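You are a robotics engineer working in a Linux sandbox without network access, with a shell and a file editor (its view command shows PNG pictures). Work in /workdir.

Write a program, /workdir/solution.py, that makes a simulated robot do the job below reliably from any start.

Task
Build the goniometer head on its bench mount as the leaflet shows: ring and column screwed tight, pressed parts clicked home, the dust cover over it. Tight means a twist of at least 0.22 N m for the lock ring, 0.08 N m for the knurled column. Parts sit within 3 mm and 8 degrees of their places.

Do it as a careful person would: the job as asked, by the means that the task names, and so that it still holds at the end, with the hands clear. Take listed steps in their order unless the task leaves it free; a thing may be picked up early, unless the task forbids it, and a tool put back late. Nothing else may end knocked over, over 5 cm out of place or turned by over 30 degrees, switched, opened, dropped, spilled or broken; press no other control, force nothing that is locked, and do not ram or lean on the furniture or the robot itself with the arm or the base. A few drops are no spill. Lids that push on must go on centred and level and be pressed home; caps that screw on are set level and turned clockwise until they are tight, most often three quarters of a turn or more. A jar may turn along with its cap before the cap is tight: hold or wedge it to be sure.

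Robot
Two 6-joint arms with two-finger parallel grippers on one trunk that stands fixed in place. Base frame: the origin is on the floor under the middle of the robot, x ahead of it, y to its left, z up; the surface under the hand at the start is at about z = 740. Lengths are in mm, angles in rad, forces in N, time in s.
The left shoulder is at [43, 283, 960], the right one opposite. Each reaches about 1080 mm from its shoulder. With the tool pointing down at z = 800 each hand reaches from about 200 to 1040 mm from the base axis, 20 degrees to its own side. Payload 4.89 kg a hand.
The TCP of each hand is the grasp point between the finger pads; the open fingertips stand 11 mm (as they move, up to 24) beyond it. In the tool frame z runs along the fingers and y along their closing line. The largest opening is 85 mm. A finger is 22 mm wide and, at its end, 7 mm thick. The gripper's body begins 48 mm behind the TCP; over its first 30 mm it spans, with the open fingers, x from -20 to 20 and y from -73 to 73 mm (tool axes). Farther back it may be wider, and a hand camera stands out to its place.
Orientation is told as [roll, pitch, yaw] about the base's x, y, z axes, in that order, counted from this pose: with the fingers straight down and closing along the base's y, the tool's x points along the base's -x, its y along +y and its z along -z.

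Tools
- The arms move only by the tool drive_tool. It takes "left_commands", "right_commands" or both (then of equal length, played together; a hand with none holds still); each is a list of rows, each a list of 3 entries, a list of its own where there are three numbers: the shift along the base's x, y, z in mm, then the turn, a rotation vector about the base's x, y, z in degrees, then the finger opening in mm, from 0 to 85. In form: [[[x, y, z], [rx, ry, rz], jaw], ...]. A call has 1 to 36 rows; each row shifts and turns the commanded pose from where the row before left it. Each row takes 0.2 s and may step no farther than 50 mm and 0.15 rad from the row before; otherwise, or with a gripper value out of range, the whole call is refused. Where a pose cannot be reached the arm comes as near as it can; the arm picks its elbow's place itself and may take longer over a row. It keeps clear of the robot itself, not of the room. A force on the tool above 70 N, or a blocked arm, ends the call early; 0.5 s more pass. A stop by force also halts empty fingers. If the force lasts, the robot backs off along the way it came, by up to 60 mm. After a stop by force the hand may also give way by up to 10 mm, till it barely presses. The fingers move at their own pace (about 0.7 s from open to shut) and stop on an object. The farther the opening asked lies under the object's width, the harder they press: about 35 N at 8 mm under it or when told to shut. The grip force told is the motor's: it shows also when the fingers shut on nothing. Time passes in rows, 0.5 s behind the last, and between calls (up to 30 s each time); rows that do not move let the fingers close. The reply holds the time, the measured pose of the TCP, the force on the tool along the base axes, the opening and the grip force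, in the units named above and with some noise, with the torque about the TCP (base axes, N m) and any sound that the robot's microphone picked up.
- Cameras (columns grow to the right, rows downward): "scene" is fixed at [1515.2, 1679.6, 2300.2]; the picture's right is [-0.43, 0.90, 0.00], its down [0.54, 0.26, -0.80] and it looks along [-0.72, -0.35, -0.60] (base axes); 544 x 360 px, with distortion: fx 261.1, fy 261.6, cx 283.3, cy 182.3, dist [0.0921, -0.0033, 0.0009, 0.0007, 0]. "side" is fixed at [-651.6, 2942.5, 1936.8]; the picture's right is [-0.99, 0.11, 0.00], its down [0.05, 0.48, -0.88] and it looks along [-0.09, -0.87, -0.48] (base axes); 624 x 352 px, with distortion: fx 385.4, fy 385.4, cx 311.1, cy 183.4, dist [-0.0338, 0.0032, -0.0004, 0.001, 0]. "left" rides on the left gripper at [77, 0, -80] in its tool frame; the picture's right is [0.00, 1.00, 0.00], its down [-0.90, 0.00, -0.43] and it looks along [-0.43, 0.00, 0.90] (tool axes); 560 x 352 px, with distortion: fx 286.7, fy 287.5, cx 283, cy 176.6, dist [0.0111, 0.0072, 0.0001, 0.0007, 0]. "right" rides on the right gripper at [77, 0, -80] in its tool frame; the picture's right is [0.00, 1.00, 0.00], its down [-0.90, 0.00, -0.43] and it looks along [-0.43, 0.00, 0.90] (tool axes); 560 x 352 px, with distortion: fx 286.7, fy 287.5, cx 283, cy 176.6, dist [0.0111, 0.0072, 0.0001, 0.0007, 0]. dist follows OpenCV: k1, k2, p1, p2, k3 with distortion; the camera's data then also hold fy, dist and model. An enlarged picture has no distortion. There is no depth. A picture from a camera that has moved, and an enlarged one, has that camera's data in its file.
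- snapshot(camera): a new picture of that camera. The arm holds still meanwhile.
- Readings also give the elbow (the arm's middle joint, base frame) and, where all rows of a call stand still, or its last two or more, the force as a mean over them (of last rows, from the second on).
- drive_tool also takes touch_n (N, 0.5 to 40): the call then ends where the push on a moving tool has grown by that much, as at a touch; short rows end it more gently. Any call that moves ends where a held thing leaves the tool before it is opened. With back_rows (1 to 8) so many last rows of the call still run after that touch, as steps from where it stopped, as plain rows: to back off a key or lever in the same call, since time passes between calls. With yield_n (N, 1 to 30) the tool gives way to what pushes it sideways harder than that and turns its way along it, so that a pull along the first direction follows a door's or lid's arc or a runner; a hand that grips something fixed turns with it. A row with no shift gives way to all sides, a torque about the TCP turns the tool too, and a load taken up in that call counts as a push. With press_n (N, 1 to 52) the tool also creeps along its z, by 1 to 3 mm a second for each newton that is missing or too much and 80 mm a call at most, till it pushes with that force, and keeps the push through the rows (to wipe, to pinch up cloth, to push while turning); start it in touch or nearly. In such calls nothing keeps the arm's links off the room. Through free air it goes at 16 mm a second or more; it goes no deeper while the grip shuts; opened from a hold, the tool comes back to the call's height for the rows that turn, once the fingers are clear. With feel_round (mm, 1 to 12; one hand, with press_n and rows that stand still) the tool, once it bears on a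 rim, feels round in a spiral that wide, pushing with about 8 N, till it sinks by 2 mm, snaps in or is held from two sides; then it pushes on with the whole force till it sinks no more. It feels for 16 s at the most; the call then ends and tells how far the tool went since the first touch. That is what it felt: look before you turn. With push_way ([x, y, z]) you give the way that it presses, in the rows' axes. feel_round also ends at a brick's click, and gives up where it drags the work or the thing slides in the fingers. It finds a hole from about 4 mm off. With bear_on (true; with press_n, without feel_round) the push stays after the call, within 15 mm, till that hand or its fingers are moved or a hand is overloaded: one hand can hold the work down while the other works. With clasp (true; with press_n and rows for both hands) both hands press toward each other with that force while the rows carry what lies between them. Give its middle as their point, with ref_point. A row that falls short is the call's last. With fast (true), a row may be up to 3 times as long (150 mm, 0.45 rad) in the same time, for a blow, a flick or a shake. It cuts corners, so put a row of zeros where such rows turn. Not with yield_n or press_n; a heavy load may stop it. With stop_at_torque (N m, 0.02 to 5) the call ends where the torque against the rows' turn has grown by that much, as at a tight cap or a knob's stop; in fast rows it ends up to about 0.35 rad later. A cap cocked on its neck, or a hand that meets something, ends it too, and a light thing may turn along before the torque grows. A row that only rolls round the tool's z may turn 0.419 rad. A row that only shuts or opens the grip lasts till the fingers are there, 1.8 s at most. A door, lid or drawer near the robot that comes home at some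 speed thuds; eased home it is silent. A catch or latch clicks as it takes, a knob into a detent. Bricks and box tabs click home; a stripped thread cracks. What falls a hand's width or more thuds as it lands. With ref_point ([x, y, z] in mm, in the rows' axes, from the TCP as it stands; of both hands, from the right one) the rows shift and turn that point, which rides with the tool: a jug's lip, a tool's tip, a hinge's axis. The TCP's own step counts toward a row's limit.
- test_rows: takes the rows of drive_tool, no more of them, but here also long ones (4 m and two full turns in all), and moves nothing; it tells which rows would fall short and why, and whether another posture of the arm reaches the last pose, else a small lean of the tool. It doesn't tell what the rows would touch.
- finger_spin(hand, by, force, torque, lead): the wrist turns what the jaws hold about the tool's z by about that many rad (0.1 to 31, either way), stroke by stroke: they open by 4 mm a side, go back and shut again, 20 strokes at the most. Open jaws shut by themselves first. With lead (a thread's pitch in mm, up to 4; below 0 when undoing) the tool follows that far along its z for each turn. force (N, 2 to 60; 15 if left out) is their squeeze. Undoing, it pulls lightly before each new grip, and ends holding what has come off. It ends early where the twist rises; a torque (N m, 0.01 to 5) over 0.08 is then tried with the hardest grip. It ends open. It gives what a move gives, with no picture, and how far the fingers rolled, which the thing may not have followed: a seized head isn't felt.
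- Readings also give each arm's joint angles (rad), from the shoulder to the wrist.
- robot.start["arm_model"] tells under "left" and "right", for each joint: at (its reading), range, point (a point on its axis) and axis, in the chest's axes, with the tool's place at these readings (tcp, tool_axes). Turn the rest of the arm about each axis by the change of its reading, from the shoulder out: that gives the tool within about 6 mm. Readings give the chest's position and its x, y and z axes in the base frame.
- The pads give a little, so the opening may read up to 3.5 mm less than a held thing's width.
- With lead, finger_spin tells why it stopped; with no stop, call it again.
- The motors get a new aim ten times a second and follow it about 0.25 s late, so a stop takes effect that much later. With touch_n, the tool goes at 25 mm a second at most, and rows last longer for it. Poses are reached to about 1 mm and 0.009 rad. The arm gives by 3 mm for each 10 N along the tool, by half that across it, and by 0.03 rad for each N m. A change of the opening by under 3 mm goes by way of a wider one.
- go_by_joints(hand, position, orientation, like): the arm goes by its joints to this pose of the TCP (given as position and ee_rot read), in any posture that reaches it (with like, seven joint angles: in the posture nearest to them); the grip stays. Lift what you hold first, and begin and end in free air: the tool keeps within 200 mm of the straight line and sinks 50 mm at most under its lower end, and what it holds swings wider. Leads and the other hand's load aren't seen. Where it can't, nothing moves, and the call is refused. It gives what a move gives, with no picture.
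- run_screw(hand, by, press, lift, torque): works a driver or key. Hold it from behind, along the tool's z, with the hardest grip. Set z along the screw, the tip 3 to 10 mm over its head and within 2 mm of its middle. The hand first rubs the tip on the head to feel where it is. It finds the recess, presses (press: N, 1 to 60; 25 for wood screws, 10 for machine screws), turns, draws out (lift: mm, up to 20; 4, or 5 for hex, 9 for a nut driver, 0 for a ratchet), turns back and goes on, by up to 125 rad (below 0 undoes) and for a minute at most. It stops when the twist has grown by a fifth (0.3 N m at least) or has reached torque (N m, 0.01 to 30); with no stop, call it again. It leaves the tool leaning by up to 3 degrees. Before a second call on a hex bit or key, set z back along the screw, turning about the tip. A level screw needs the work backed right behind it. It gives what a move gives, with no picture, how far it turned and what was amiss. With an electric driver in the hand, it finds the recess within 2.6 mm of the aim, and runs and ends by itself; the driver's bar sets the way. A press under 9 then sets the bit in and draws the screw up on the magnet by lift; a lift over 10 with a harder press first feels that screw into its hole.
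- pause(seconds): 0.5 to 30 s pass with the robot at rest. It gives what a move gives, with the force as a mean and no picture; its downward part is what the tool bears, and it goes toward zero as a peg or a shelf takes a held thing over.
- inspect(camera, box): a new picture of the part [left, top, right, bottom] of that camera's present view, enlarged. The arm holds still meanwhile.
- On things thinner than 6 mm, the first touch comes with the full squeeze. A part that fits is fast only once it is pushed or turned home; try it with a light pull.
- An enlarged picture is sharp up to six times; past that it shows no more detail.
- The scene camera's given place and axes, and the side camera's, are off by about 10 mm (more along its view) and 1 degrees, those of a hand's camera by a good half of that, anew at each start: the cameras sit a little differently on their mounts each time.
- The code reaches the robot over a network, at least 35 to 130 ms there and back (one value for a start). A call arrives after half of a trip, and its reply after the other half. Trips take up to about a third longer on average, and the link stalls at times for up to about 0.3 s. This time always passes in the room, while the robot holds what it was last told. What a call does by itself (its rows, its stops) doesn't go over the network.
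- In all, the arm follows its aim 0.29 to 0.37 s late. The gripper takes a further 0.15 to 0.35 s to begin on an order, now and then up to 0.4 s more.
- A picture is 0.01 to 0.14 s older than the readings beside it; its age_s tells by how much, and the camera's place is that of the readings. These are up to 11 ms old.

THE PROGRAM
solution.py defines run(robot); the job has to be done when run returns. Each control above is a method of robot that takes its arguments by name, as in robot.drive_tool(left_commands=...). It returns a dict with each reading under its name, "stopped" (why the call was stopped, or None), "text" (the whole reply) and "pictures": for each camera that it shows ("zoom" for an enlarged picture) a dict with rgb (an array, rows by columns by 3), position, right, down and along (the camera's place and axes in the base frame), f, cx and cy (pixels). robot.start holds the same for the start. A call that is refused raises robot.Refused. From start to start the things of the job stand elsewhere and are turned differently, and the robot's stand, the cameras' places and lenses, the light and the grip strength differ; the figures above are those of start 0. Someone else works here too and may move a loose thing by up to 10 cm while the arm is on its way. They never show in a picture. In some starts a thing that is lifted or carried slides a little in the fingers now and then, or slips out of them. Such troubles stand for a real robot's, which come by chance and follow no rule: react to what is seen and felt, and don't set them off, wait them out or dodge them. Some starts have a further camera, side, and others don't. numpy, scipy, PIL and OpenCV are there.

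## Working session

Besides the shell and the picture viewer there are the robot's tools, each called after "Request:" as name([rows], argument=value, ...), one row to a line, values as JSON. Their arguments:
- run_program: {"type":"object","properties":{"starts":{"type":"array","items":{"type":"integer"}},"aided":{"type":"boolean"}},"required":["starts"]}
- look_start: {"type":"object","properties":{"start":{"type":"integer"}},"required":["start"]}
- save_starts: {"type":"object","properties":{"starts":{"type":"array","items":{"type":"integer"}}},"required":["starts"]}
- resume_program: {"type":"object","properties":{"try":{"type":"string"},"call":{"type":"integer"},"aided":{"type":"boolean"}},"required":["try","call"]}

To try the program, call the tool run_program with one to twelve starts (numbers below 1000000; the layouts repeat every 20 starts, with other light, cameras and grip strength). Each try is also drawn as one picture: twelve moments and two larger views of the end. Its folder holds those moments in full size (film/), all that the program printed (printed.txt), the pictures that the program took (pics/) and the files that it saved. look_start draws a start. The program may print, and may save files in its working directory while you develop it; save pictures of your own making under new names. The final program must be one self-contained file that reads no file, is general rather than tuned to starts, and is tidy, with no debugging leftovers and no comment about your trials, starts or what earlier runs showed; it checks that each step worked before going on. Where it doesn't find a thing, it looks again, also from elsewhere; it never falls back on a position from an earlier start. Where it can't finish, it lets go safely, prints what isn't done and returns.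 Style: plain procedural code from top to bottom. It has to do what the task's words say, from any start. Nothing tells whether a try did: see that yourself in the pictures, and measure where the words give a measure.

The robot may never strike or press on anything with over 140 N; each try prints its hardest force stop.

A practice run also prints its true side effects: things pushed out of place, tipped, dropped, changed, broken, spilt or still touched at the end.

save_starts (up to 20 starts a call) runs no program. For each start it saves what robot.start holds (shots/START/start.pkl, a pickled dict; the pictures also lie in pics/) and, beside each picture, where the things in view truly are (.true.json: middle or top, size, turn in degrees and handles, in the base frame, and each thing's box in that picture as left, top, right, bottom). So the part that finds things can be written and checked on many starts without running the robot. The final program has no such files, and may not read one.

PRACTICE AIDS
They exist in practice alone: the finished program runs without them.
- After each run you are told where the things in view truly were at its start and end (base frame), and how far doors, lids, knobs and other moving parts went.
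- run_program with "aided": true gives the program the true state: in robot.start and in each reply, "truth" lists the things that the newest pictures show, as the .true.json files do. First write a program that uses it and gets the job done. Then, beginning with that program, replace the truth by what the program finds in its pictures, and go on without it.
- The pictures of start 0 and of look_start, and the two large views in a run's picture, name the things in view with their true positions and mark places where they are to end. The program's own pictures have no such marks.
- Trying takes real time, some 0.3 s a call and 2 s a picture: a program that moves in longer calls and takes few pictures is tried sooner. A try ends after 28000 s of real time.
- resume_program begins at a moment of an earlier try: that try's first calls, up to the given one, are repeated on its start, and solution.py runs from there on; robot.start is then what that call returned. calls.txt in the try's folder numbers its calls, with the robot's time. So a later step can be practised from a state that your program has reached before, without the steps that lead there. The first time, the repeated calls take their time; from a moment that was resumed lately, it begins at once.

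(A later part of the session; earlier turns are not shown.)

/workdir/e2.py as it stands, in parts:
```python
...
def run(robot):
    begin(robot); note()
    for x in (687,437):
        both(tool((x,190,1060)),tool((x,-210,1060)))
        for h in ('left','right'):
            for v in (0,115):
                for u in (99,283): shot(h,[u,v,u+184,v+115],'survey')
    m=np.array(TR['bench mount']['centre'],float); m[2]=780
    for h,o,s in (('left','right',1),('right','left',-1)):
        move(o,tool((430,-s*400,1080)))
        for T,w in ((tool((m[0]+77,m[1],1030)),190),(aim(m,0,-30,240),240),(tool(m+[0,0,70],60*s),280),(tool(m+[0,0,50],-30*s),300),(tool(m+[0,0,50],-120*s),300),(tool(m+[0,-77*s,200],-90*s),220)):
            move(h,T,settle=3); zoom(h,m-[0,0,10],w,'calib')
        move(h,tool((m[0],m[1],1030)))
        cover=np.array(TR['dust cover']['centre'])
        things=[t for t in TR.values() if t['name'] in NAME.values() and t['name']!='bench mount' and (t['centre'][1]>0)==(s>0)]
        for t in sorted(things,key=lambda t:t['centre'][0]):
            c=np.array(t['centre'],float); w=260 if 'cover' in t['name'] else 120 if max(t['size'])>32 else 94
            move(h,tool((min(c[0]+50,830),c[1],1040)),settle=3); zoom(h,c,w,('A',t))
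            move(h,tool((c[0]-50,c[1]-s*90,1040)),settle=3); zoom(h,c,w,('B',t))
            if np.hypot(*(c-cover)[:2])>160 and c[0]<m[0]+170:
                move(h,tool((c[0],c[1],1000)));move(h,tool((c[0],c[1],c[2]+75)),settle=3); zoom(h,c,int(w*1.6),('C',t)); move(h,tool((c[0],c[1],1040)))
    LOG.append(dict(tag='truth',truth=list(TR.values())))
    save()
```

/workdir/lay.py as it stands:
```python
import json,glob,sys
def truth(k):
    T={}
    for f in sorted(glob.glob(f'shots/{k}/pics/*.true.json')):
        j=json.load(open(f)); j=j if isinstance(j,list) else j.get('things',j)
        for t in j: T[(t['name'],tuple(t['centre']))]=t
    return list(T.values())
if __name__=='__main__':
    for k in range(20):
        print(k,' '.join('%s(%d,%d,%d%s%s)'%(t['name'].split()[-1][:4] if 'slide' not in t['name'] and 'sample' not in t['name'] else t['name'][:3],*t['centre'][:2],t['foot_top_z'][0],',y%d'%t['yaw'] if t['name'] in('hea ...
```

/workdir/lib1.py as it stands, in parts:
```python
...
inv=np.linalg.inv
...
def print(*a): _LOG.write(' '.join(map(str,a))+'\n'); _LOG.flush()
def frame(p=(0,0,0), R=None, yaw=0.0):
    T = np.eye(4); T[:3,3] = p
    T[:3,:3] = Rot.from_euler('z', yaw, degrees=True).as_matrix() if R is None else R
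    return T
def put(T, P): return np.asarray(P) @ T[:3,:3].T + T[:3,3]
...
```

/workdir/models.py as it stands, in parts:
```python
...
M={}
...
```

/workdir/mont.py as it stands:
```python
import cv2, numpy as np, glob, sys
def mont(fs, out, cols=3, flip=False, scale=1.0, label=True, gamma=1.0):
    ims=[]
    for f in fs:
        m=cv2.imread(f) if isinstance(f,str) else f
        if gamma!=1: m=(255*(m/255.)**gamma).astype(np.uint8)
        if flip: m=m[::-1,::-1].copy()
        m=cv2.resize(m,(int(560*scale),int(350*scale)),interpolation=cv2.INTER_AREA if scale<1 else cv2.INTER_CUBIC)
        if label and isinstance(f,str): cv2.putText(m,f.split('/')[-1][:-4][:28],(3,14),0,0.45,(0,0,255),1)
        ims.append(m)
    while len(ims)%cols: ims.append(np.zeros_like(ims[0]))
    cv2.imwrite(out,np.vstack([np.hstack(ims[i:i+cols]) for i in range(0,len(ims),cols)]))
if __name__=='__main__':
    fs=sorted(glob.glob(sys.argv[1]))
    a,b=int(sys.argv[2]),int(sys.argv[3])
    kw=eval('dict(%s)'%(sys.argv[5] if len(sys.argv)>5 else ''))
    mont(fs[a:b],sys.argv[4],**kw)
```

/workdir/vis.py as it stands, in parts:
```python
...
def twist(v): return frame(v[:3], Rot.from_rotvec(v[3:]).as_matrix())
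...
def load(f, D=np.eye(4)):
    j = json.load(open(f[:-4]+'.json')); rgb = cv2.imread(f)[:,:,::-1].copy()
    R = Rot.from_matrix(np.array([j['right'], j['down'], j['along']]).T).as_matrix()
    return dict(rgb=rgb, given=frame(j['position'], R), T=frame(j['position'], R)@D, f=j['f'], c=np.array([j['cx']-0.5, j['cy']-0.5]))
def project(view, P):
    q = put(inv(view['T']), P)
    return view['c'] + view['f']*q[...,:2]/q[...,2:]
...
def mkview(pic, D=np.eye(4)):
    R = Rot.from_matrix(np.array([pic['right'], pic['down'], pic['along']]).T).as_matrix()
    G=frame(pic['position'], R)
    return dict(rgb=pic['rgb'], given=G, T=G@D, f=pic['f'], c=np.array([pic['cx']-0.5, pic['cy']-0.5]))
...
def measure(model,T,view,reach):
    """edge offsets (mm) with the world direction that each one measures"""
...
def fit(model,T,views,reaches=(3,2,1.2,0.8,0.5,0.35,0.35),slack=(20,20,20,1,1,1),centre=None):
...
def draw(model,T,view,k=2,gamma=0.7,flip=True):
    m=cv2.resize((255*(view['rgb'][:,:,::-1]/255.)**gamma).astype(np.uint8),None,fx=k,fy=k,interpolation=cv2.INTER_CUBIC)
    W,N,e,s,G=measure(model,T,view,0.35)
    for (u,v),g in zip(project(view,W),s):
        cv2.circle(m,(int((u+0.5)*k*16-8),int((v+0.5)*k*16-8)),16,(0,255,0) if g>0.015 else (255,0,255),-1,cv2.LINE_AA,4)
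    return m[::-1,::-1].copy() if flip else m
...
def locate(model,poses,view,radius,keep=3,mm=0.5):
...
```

View /workdir/start0/pics/000_scene.png

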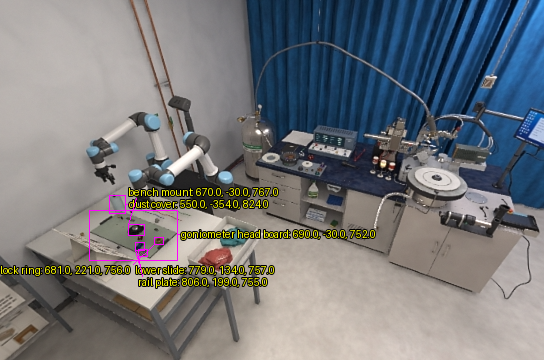

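View /workdir/start0/pics/000_left.png

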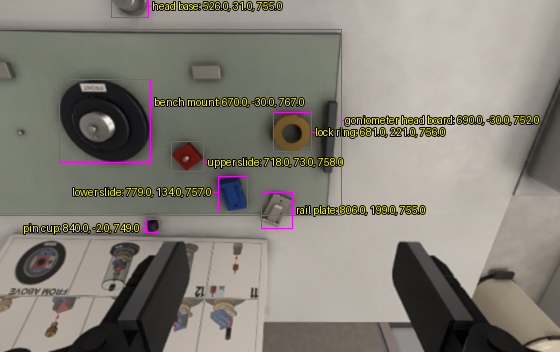

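```bash
cd /workdir && python3 lay.py && cat > s1.py <<'E'
from vis import *
import pickle,sys
def mosaic(views,z=748,box=(300,900,-480,420),k=1.4):
    x0,x1,y0,y1=box
    Y,X=np.meshgrid(y1-(np.arange(int((y1-y0)*k))+0.5)/k, x1-(np.arange(int((x1-x0)*k))+0.5)/k)
    out=np.zeros(X.shape+(3,),np.uint8); best=np.full(X.shape,1e9)
    for v in views:
        uv=project(v,np.dstack([X,Y,0*X+z])).astype(np.float32)
        ok=(uv>0).all(2)&(uv<(559,349)).all(2)
        d=np.hypot(X-v['T'][0,3],Y-v['T'][1,3]); ok&=d<best
        out[ok]=cv2.remap(v['rgb'],uv[...,0],uv[...,1],cv2.INTER_LINEAR)[ok]; best[ok]=d[ok]
    return out[:,:,::-1]
if __name__=='__main__':
    L=pickle.load(open(f'runs/013_start{sys.argv[1]}/log.pkl','rb'))
    vs=[mkview(l['pic']) for l in L if l['tag']=='survey']
    cv2.imwrite('v/a.png',mosaic(vs))
E
python3 s1.py 100
```

```text
0 moun(670,-30,748) cove(550,-354,738,T7) base(526,31,740,y156) colu(861,-354,740) ring(681,221,748) low(779,134,748,y102) ora(620,-280,760) cup(840,-2,738,T90) plat(806,199,748,y-25) pin(541,-237,740) pin(628,-232,748) upp(718,73,748,y125)
1 moun(570,20,748) cove(708,-294,738,T8) base(598,173,748,y119) ring(596,255,748) low(519,268,748,y47) ora(520,-230,760) cup(485,1,748) plat(681,-96,748,y81) pin(538,208,748) pin(649,18,748)
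2 moun(570,-30,748) cove(663,-249,748) base(708,-108,748,y56) colu(754,-370,740) ring(469,36,748) low(615,127,748,y-90) ora(520,-280,760) cup(650,77,748) plat(711,18,748,y159) upp(568,62,748,y-40)
3 moun(570,20,748) cove(425,-225,739,T7) base(715,-120,748,y93) colu(690,-319,740) ring(689,136,748) low(453,127,740,y-45,T14) ora(520,-230,760) plat(528,195,748,y-9) pin(694,-54,748) upp(448,-17,740,y167,T17)
4 moun(570,-30,748) cove(377,-258,740) base(448,164,738,y59,T18) colu(715,-7,748) ring(684,121,748) low(576,176,748,y-5) ora(520,-280,760) plat(457,1,740,y176,T17) pin(711,47,748) pin(470,-359,740) upp(659,-100,748,y-24)
5 moun(620,-30,748) cove(719,-255,748) base(604,-155,748,y-88) colu(681,-153,748) ring(744,15,748) low(555,192,748,y-112) ora(570,-280,760) cup(432,-136,740) plat(478,-80,740,y-10) pin(721,135,748) pin(699,-117,748) upp(738,268,748,y137)
6 moun(620,-30,748) cove(732,-189,748) base(769,219,748,y-116) ring(610,73,748) low(565,156,748,y90) ora(570,-280,760) cup(670,-362,740) plat(498,224,740,y-139,T12) pin(495,-227,739,T90) pin(790,-82,738,T90)
7 moun(570,-30,748) cove(617,-258,748) base(666,22,748,y30) colu(596,143,748) ring(473,261,748) low(398,-136,740,y-66) ora(520,-280,760) cup(738,-26,736,T90) plat(418,-7,740,y106) pin(555,-367,740) upp(533,179,748,y68)
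8 moun(570,20,748) cove(349,-219,740) base(389,161,740,y7) colu(543,-148,748) ring(488,207,748) low(689,94,748,y-93) ora(520,-230,760) cup(508,-211,748) plat(645,-126,748,y-76) pin(587,-302,740) pin(650,-213,748) upp(551,266,748,y-17)
9 moun(670,20,748) cove(854,-281,739,T7) base(662,151,748,y-112) colu(620,-284,748) ring(706,288,748) low(773,147,748,y-140) ora(620,-230,760) cup(804,5,748) plat(777,255,748,y-71) pin(614,115,748) pin(573,-308,739,T90) upp(582,327,748,y125)
10 moun(670,20,748) cove(536,-150,738,T9) base(780,88,748,y-110) colu(579,-315,740) ring(520,125,740) low(684,273,748,y-121) ora(620,-230,760) cup(725,-95,748) plat(544,293,740,y-90) pin(760,211,748) pin(679,-329,740) upp(670,-121,748,y163)
11 moun(670,-30,748) cove(705,-236,748) base(817,-41,748,y-97) colu(598,-365,740) ring(728,218,748) low(574,-85,748,y136) ora(620,-280,760) cup(522,56,740) plat(815,259,748,y91) pin(782,-1,748) pin(511,-169,740) upp(766,119,748,y116)
12 moun(620,20,748) cove(426,-95,740) base(707,309,748,y42) colu(637,220,748) ring(549,117,748) low(379,244,740,y29) ora(570,-230,760) cup(589,-315,740) plat(464,0,740,y162) pin(551,-169,748) pin(635,159,748) upp(466,104,740,y-48)
13 moun(620,20,748) cove(694,-350,740) base(713,82,748,y105) colu(768,-240,748) ring(649,187,748) low(498,267,740,y-151,T13) ora(570,-230,760) cup(499,-191,740) plat(503,-84,740,y-11,T14) pin(625,-135,748) upp(684,-97,748,y156)
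14 moun(620,-80,748) cove(786,-342,740,T12) base(742,12,748,y6) colu(792,-217,734,T82) ring(528,102,748) low(755,237,740,y113,T17) ora(570,-330,760) cup(690,-283,748) plat(504,-260,740,y97,T21) pin(581,-232,748) pin(539,-109,748) upp(604,14,748,y95)
15 moun(570,-80,748) cove(698,-291,748) base(577,141,748,y23) colu(690,-212,748) ring(443,200,738,T12) low(710,-26,748,y38) cup(528,-268,748) plat(615,-230,748,y3) pin(627,-348,748) pin(451,-237,740) upp(468,37,748,y9)
16 moun(620,-30,748) cove(579,-407,740) base(594,164,748,y-169) colu(479,58,740) ring(673,186,748) low(749,243,748,y56) ora(570,-280,760) cup(518,37,748) plat(733,-123,748,y-75) pin(486,-105,739,T90)
17 moun(670,20,748) cove(789,-207,748) base(543,-73,740,y-91,T15) colu(707,-60,748) ring(789,121,748) low(588,342,740,y117,T13) ora(605,-130,756) cup(679,-234,748) plat(767,-73,748,y8) pin(518,-199,740) upp(600,110,748,y27)
18 moun(670,20,748) cove(781,-264,748) base(752,-121,748,y-8) colu(615,-308,740) ring(549,29,739,T14) low(581,316,748,y-70) ora(620,-230,760) plat(782,26,748,y-43) pin(653,-81,748) pin(851,-269,740) upp(471,143,740,y158)
19 moun(620,-30,748) cove(728,-172,748) base(721,39,748,y93) colu(690,-292,748) ring(715,265,748) low(512,219,748,y134) ora(570,-280,760) cup(768,-53,748) plat(625,187,748,y146) pin(494,-105,740) pin(542,-96,748) upp(591,-132,748,y153)
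```

View /workdir/v/a.png

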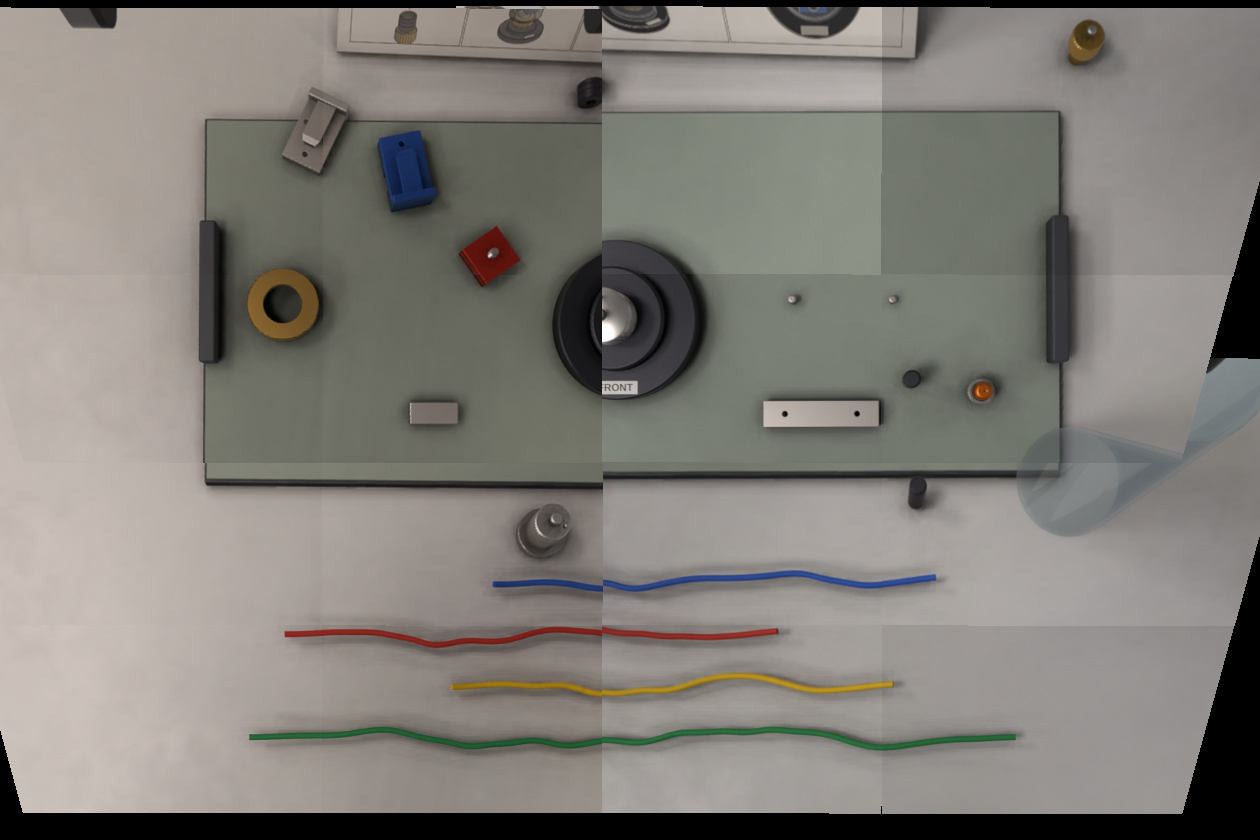

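```bash
cd /workdir && cat > s2.py <<'E'
from s1 import *
ims=[]
for k in sys.argv[1:]:
    L=pickle.load(open(f'runs/013_start{k}/log.pkl','rb'))
    m=mosaic([mkview(l['pic']) for l in L if l['tag']=='survey'],k=0.95).copy(); cv2.putText(m,k,(5,25),0,0.8,(0,0,255),2); ims.append(m)
cv2.imwrite('v/a.png',np.vstack([np.hstack(ims[i:i+2]) for i in range(0,len(ims),2)]))
E
python3 s2.py 101 103 104 106 107 109; cp v/a.png v/b.png;  python3 s2.py 114 115 116 117 118 100
```

```text
(no output)
```

View /workdir/v/b.png

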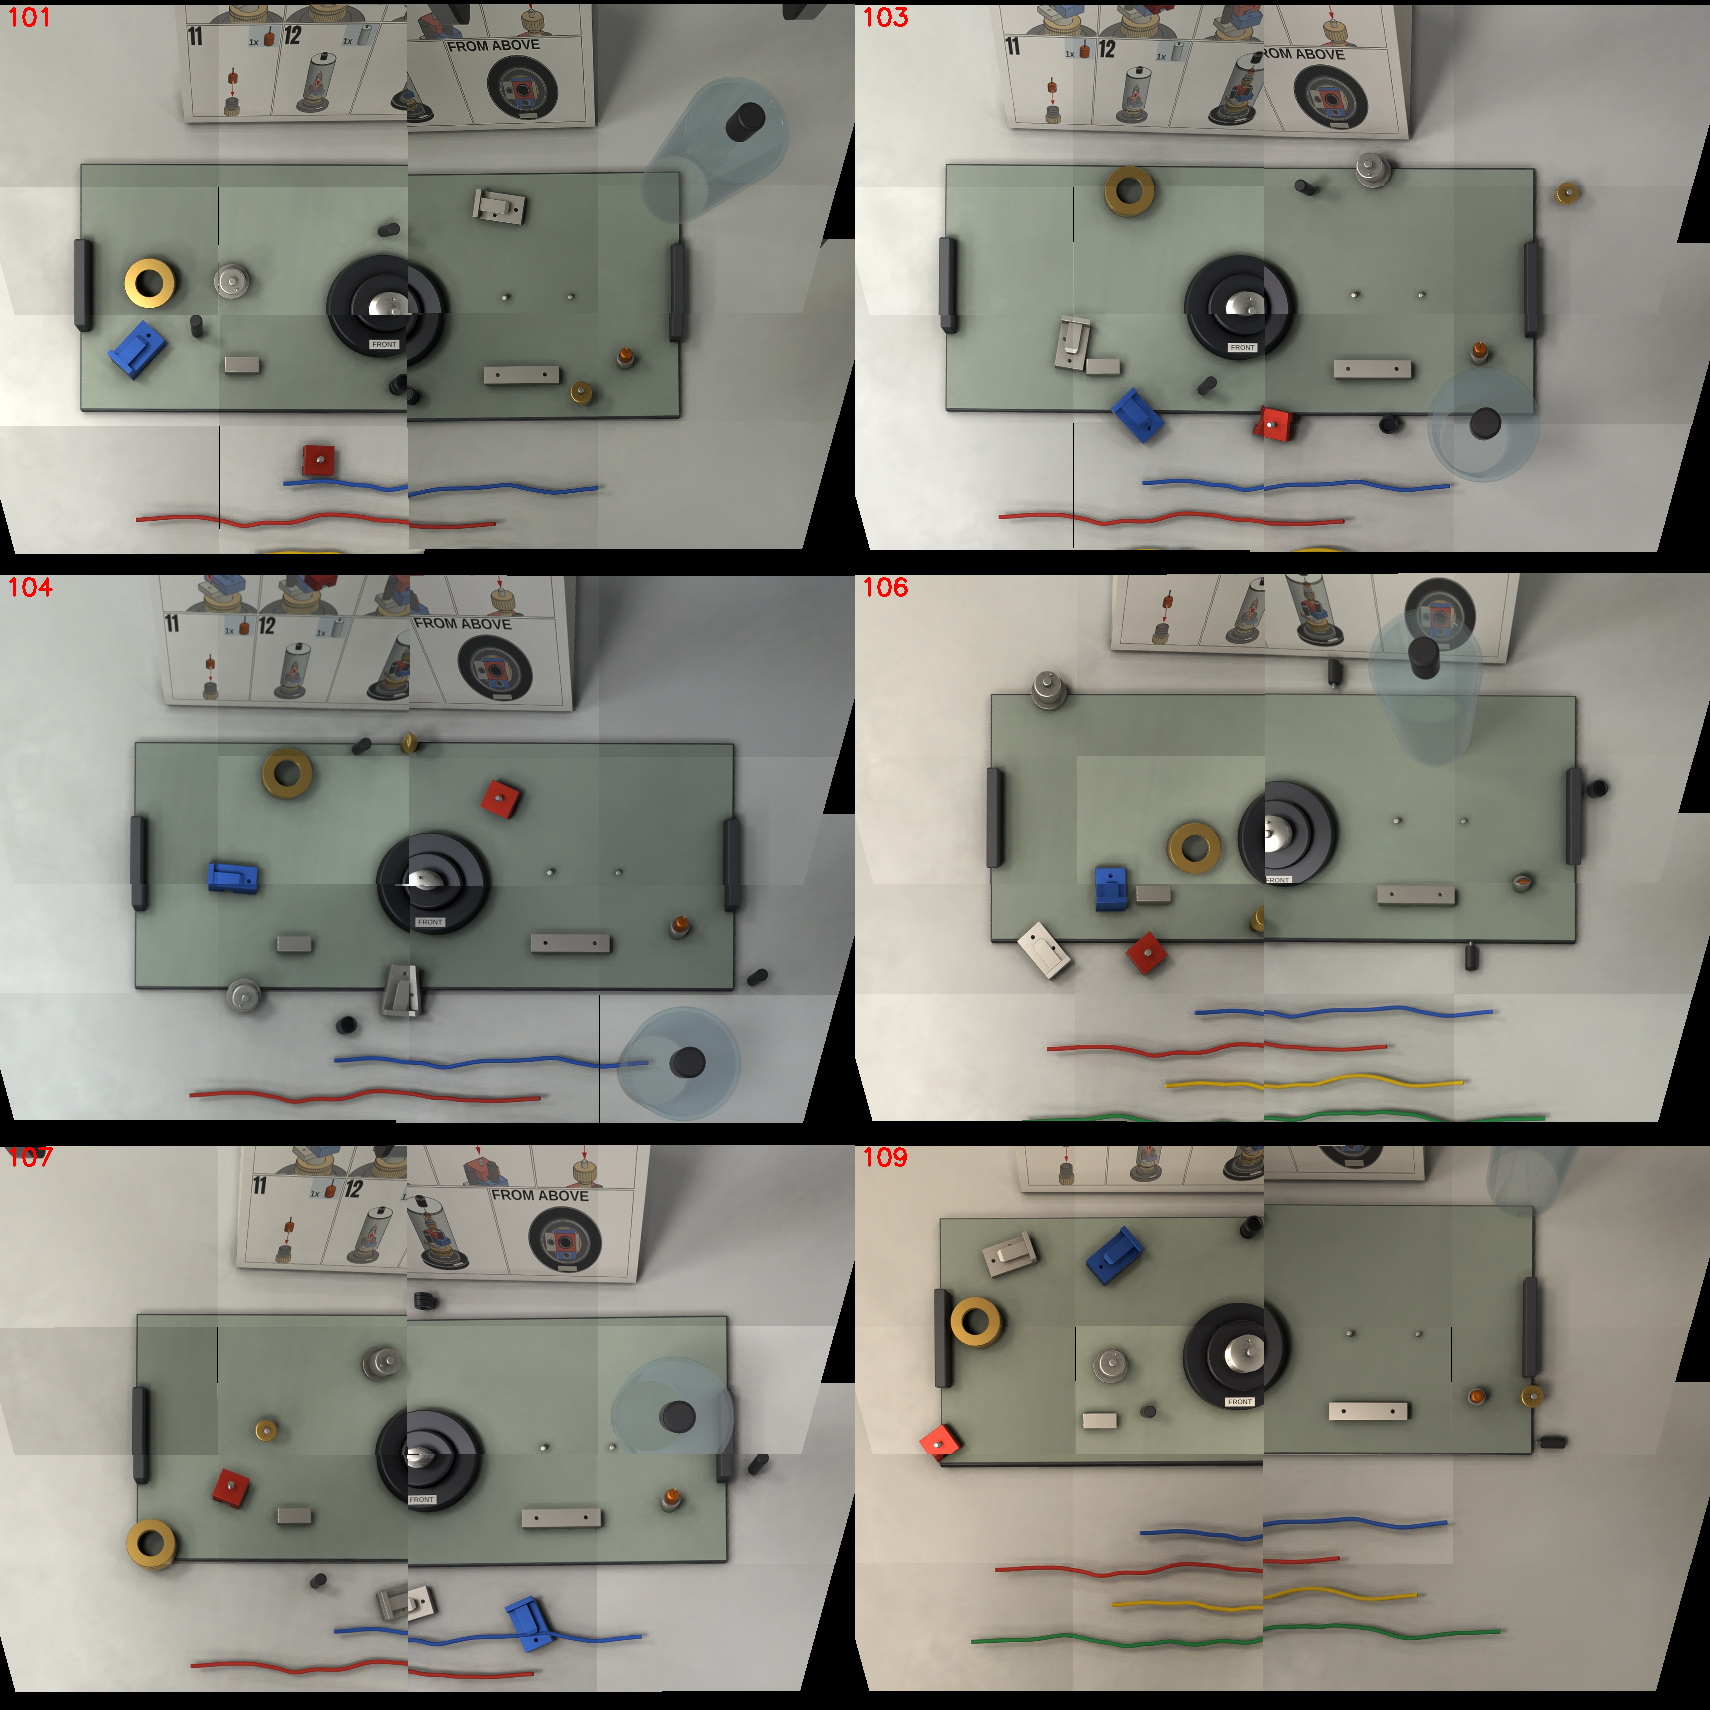

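View /workdir/v/a.png

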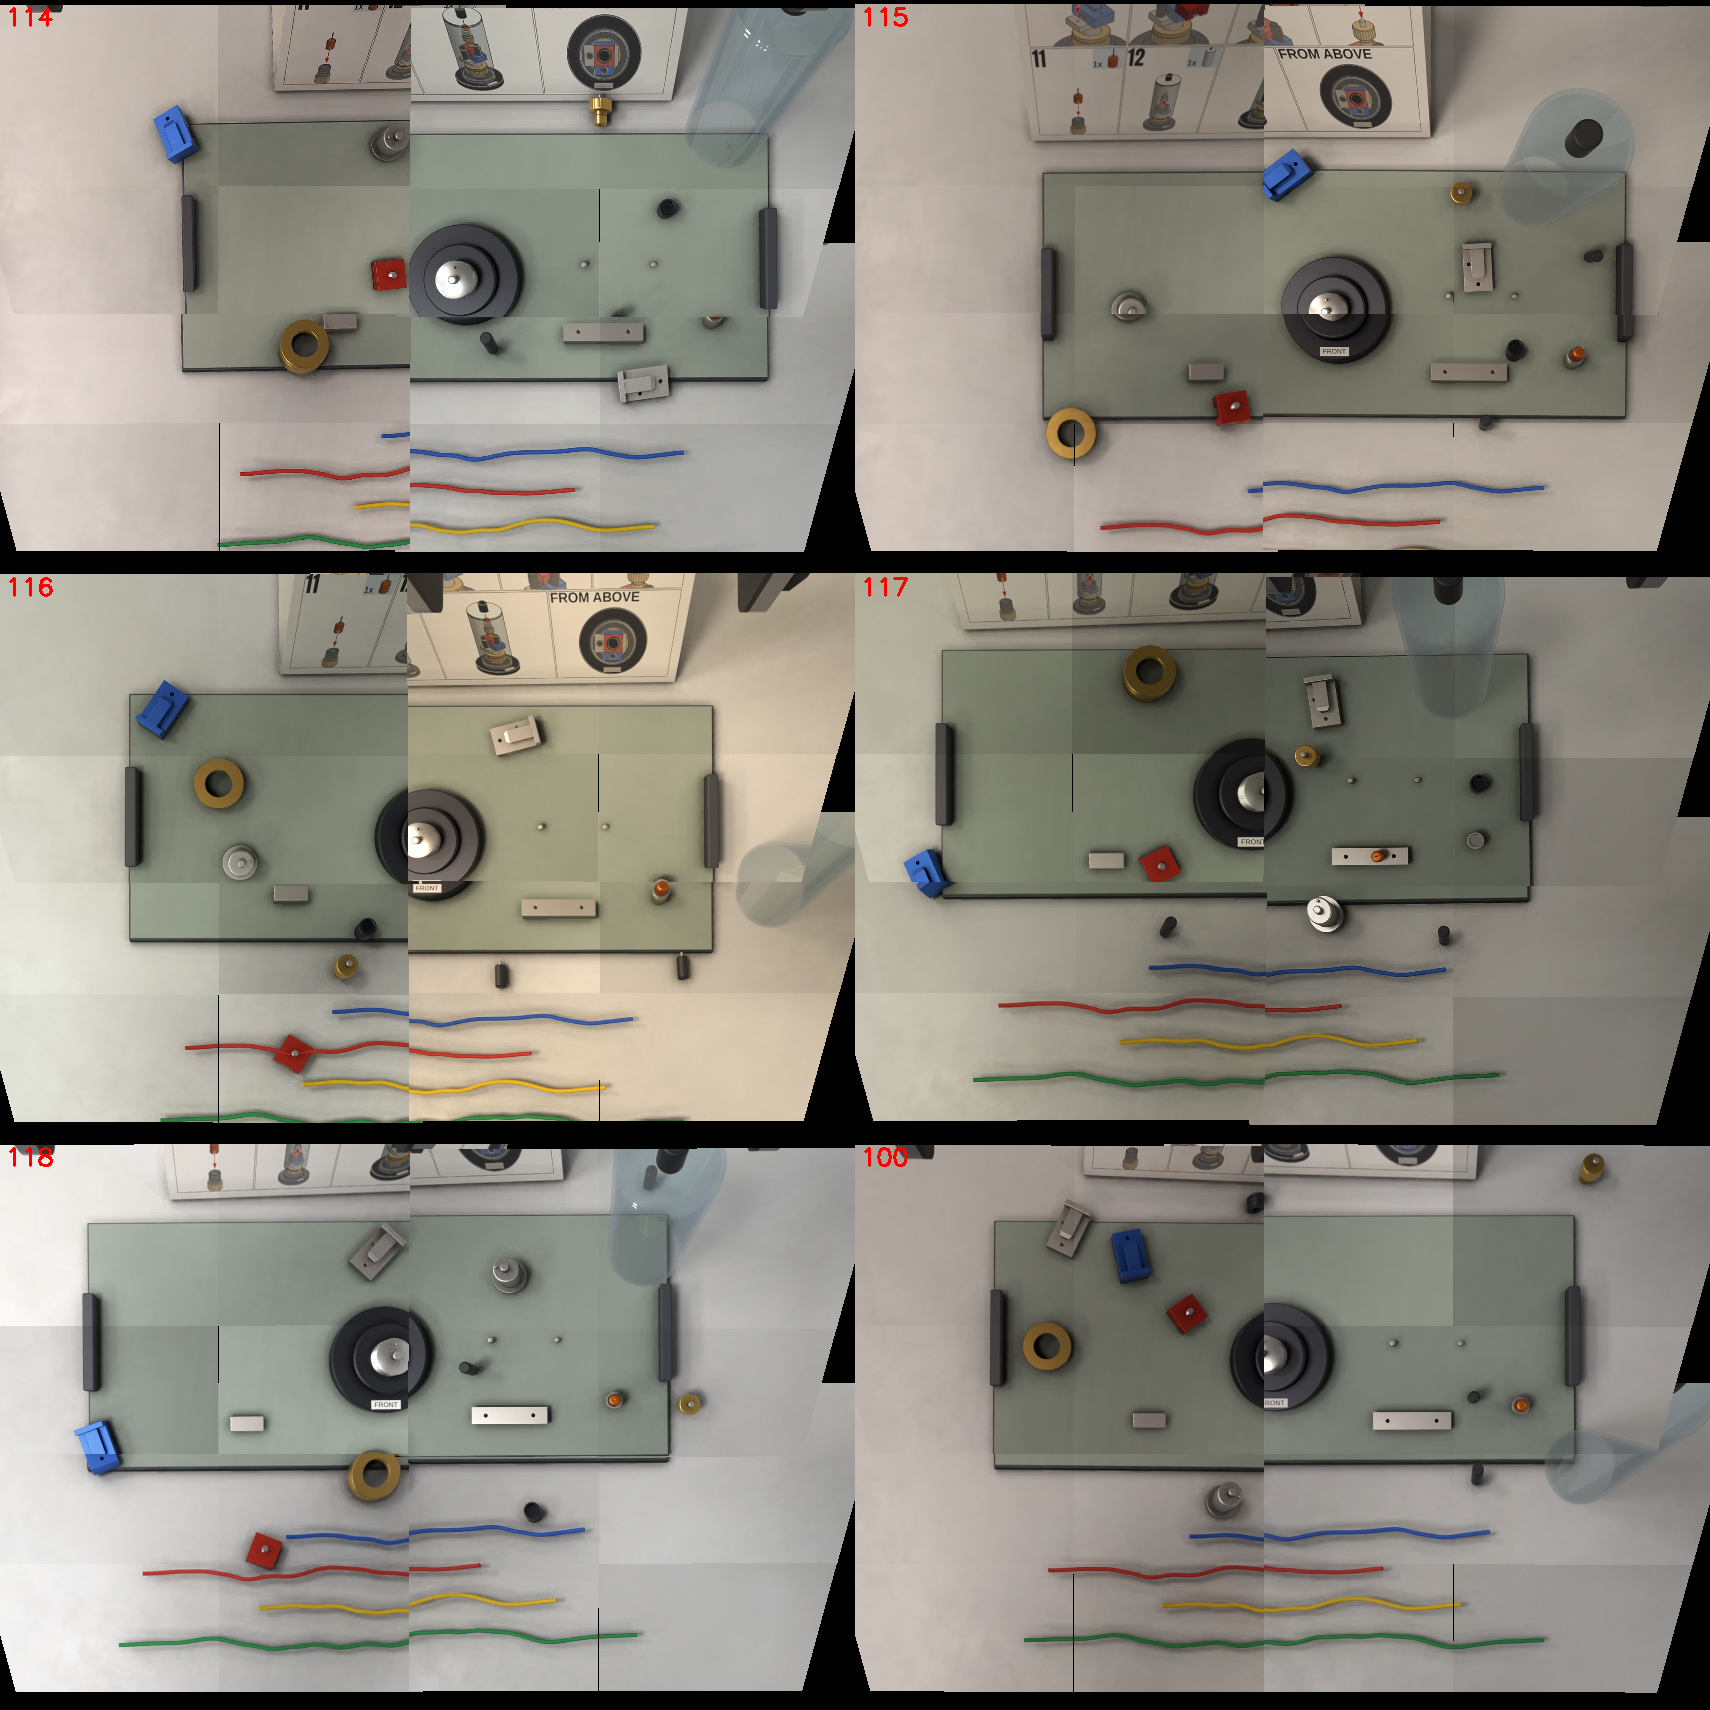

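```bash
cd /workdir && cat > c1.py <<'E'
from models import *
import pickle,sys,time
CAM=frame((77,0,-80),Rot.from_matrix(np.array([[0,1,0],[-0.9028,0,-0.43],[-0.43,0,0.9028]]).T).as_matrix())
def vw(l,D=np.eye(4)):
    v=mkview(l['pic']); v['G']=l[l['hand']]@CAM; v['T']=v['G']@D; return v
def calibrate(views,M0,focal=False):
    D=np.eye(4); T=M0.copy(); mod=M['mount']; own=[]; f0=[v['f'] for v in views]; k=0
    for v in views:
        s,Ti=locate(mod,[T],v,16,1)[0]
        own.append(fit(mod,Ti,[v],(3,2,1.2,0.8),slack=(20,20,20,.002,.002,.01))[0])
    stiff=0.3/np.array([5,5,5,.01,.01,.01,50,50,.05,0.01 if focal else 1e-6])
    for it,reach in enumerate((0.8,0.8,1.2,0.8,0.5,0.35,0.35,0.35)):
        Js,es,ss,ids=[],[],[],[]
        for i,v in enumerate(views):
            Ti=own[i] if it<1 else T
            W,N,e,s,G=measure(mod,Ti,v,reach)
            W0=put(T@inv(Ti),W); e=e+((W-W0)*N).sum(1); R=v['T'][:3,:3]; q=(W0-v['T'][:3,3])@R
            Js.append(np.c_[-N@R,-np.cross(W0-v['T'][:3,3],N)@R,N[:,:2],np.cross(W0-T[:3,3],N)[:,2],((N@R)[:,:2]*q[:,:2]).sum(1)]); es.append(e); ss.append(s); ids.append(np.full(len(e),i))
        J,e,s,ids=np.vstack(Js),np.concatenate(es),np.concatenate(ss),np.concatenate(ids)
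        gone=np.r_[D[:3,3],Rot.from_matrix(D[:3,:3]).as_rotvec(),0,0,0,k]; x=np.zeros(10)
        for j in range(8):
            w=np.minimum(s/0.03,1)/(1+((e-J@x)/(reach*0.3*(30 if it==0 and j==0 else 2 if j<2 else 1)))**2)
            x=np.linalg.solve(J.T@(J*w[:,None])+np.diag(stiff**2),J.T@(w*e)-stiff**2*gone)
        D=D@twist(x[:6]); T=frame((*x[6:8],0))@T@frame(yaw=np.degrees(x[8])); k+=x[9]
        for v,f in zip(views,f0): v['T']=v['G']@D; v['f']=f*(1+k)
    q=np.minimum(s/0.03,1)*np.exp(-0.5*((e-J@x)/(0.5*reach))**2)
    return D,T,np.array([q[ids==i].mean() for i in range(len(views))]),k
if __name__=='__main__':
    out={}
    for k in (100,101,103,104,106,107,109,114,115,116,117,118):
        L=pickle.load(open(f'runs/013_start{k}/log.pkl','rb'))
        m=[t for t in L[-1]['truth'] if t['name']=='bench mount'][0]; Mt=frame((*m['centre'][:2],748))
        for h in ('left','right'):
            for focal in (False,True):
                t=time.time(); views=[vw(l) for l in L if l['tag']=='calib' and l['hand']==h]
                D,T,q,kk=calibrate(views,frame((5,-4,0))@Mt,focal)
                res=np.array([fit(M['mount'],T,[v],(0.8,0.5,0.35,0.35),slack=(20,20,1e-3,1e-5,1e-5,.01))[0][:2,3]-T[:2,3] for v in views])
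                print(k,h[0],D[:3,3],np.degrees(Rot.from_matrix(D[:3,:3]).as_rotvec()),'M',T[:2,3]-Mt[:2,3],'%.1f'%np.degrees(T[1,0]),'q %.2f'%q.mean(),'f%.4f'%kk,'res %.2f'%np.abs(res).max())
                if not focal: out[k,h]=D
    pickle.dump(out,open('D.pkl','wb'))
E
time python3 c1.py
```

```text
100 l [ 6.46  3.47 -8.39] [-0.16 -0.56 -0.16] M [-0.   -0.15] 0.4 q 0.43 f-0.0000 res 0.26
100 l [ 6.13  3.18 -4.31] [-0.26 -0.5  -0.09] M [ 0.08 -0.16] 0.2 q 0.46 f-0.0176 res 0.18
100 r [-2.13 -1.38  3.08] [-0.01  0.08  0.15] M [-0.    0.18] 0.1 q 0.48 f-0.0000 res 0.09
100 r [-1.98 -1.45  3.42] [-0.03  0.04  0.18] M [-0.02  0.16] 0.2 q 0.48 f-0.0017 res 0.09
101 l [-2.52 -7.82  2.61] [ 0.03 -0.08 -0.36] M [0.02 0.06] -0.2 q 0.53 f-0.0000 res 0.34
101 l [-2.51 -7.86  2.84] [ 0.02 -0.08 -0.36] M [0.02 0.07] -0.1 q 0.53 f-0.0011 res 0.34
101 r [  7.36   4.87 -10.06] [0.28 0.19 0.61] M [-0.08  0.09] -0.0 q 0.49 f-0.0000 res 0.36
101 r [ 7.55  4.39 -6.97] [0.15 0.15 0.65] M [-0.13  0.07] 0.1 q 0.49 f-0.0134 res 0.35
103 l [-0.08 -4.22 -6.54] [ 0.04  0.8  -0.66] M [-0.04  0.12] -0.1 q 0.51 f-0.0000 res 0.40
103 l [ 0.01 -4.53 -5.39] [-0.04  0.78 -0.66] M [-0.05  0.12] -0.0 q 0.52 f-0.0058 res 0.16
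103 r [ 5.38  0.64 -2.57] [ 0.57  0.08 -0.03] M [-0.04  0.06] 0.1 q 0.52 f0.0000 res 0.25
103 r [ 5.33  0.69 -3.01] [ 0.59  0.09 -0.04] M [-0.04  0.07] 0.2 q 0.52 f0.0022 res 0.26
104 l [-0.94  1.16 -1.25] [ 0.04  0.35 -0.29] M [-0.01  0.16] -0.3 q 0.43 f-0.0000 res 0.27
104 l [-1.02  0.89 -0.02] [-0.03  0.39 -0.34] M [-0.02  0.17] -0.3 q 0.43 f-0.0060 res 0.26
104 r [8.52 1.43 6.97] [ 0.31  0.4  -0.27] M [-0.03 -0.06] -0.4 q 0.50 f0.0000 res 0.28
104 r [8.47 1.53 6.6 ] [ 0.34  0.42 -0.28] M [-0.03 -0.05] -0.4 q 0.50 f0.0020 res 0.27
106 l [ 0.81 -1.59  7.03] [-0.26  0.4  -0.24] M [0.08 0.13] 0.3 q 0.52 f-0.0000 res 0.14
106 l [ 1.04 -1.63  8.5 ] [-0.29  0.36 -0.24] M [0.06 0.17] 0.2 q 0.52 f-0.0067 res 0.15
106 r [ 5.01 -1.12 -2.97] [-0.28 -0.64 -0.29] M [-0.15  0.06] -0.2 q 0.49 f-0.0000 res 0.20
106 r [ 5.24 -1.42 -1.83] [-0.36 -0.71 -0.25] M [-0.17  0.05] -0.2 q 0.49 f-0.0058 res 0.21
107 l [-3.42  3.54 -4.66] [-0.06  0.65 -0.22] M [0.07 0.04] 0.3 q 0.48 f-0.0000 res 0.19
107 l [-3.35  3.32 -3.17] [-0.12  0.65 -0.23] M [0.07 0.06] 0.5 q 0.48 f-0.0069 res 0.22
107 r [-4.65  3.85 10.41] [0.08 1.07 0.78] M [0.12 0.14] -0.2 q 0.52 f-0.0000 res 0.22
107 r [-4.34  3.52 12.74] [-0.02  1.    0.79] M [0.13 0.08] 0.2 q 0.53 f-0.0112 res 0.16
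109 l [-0.16  1.29  0.67] [-0.04 -0.05  0.09] M [0.07 0.13] -0.1 q 0.50 f0.0000 res 0.20
109 l [-0.16  1.31  0.59] [-0.03 -0.05  0.09] M [0.08 0.13] -0.1 q 0.50 f0.0004 res 0.19
109 r [ 3.25 -7.28  0.93] [ 0.42  0.21 -0.41] M [0.07 0.07] 0.1 q 0.52 f0.0000 res 0.16
109 r [ 3.24 -7.2   0.45] [ 0.44  0.21 -0.39] M [0.08 0.07] 0.3 q 0.53 f0.0026 res 0.12
114 l [ 2.96  2.67 -6.13] [ 0.42 -0.24  0.71] M [-0.02  0.13] -0.1 q 0.52 f-0.0000 res 0.14
114 l [ 2.95  2.6  -5.78] [ 0.4  -0.24  0.71] M [-0.02  0.13] -0.0 q 0.52 f-0.0017 res 0.15
114 r [-2.94  4.97 16.1 ] [-0.29 -0.2  -0.02] M [0.12 0.19] -0.2 q 0.52 f-0.0000 res 0.51
114 r [ 2.23  3.88 18.56] [-0.5  -1.76  1.1 ] M [ 0.03 -0.51] -8.8 q 0.36 f-0.0131 res 1.32
115 l [ 2.46 -0.37  5.5 ] [-0.07  0.6   0.24] M [-0.2   0.15] -0.7 q 0.43 f-0.0000 res 0.37
115 l [ 2.53 -0.48  6.77] [-0.11  0.59  0.25] M [-0.2   0.16] -0.6 q 0.44 f-0.0063 res 0.36
115 r [ 5.27  0.22 -8.11] [-0.09  0.25 -0.29] M [-0.15 -0.02] -0.4 q 0.47 f-0.0000 res 0.43
115 r [ 5.48 -0.25 -6.34] [-0.22  0.18 -0.22] M [-0.19 -0.07] 0.1 q 0.47 f-0.0090 res 0.39
116 l [-5.66 -1.62  4.57] [-0.12  0.36  0.06] M [-0.14  0.12] 0.0 q 0.47 f-0.0000 res 0.46
116 l [-5.7  -2.08  6.41] [-0.26  0.37  0.07] M [-0.12  0.16] 0.1 q 0.48 f-0.0095 res 0.49
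116 r [ -1.83  10.16 -11.63] [-0.   -0.13  0.41] M [-0.48 -0.14] 1.7 q 0.33 f-0.0000 res 0.39
116 r [ 2.63  8.56 -2.26] [-0.41 -1.46  1.12] M [-0.63 -0.61] -2.3 q 0.34 f-0.0427 res 0.55
117 l [-5.78 -0.49 13.55] [-0.75  2.5  -0.69] M [0.27 1.08] 0.5 q 0.25 f-0.0000 res 0.92
117 l [-4.9  -2.25 13.76] [-1.24  2.04 -0.05] M [0.91 1.18] 1.3 q 0.23 f-0.0056 res 0.54
117 r [ 1.05  3.68 -2.14] [-0.32 -0.02  0.75] M [ 0.09 -0.02] -0.0 q 0.53 f-0.0000 res 0.20
117 r [ 1.07  3.55 -0.79] [-0.36 -0.03  0.76] M [ 0.07 -0.03] -0.2 q 0.53 f-0.0062 res 0.18
118 l [ 1.87  3.22 -1.28] [-0.18 -0.13  0.04] M [-0.09  0.16] -0.3 q 0.42 f-0.0000 res 0.45
118 l [1.86 2.92 1.16] [-0.27 -0.12  0.03] M [-0.08  0.2 ] -0.3 q 0.43 f-0.0115 res 0.47
118 r [-2.59  3.12 -7.91] [ 0.8  -0.22  0.22] M [-0.    0.04] 0.2 q 0.48 f-0.0000 res 0.20
118 r [-2.56  3.05 -7.6 ] [ 0.78 -0.23  0.24] M [-0.01  0.02] 0.3 q 0.48 f-0.0016 res 0.24
real	2m57.873s
user	2m55.460s
sys	0m0.875s
```

```bash
cd /workdir && cat > c2.py <<'E'
from c1 import *
from mont import mont
Ds=pickle.load(open('D.pkl','rb')); ims=[]
for k,h in ((100,'left'),(117,'left')):
    L=pickle.load(open(f'runs/013_start{k}/log.pkl','rb'))
    m=[t for t in L[-1]['truth'] if t['name']=='bench mount'][0]; Mt=frame((*m['centre'][:2],748))
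    for l in L:
        if l['tag']=='calib' and l['hand']==h: ims.append(draw(M['mount'],Mt,vw(l,Ds[k,h]),k=1) if k==100 else l['pic']['rgb'][::-1,::-1,::-1].copy())
mont(ims,'v/a.png',3)
E
python3 c2.py
```

```text
(no output)
```

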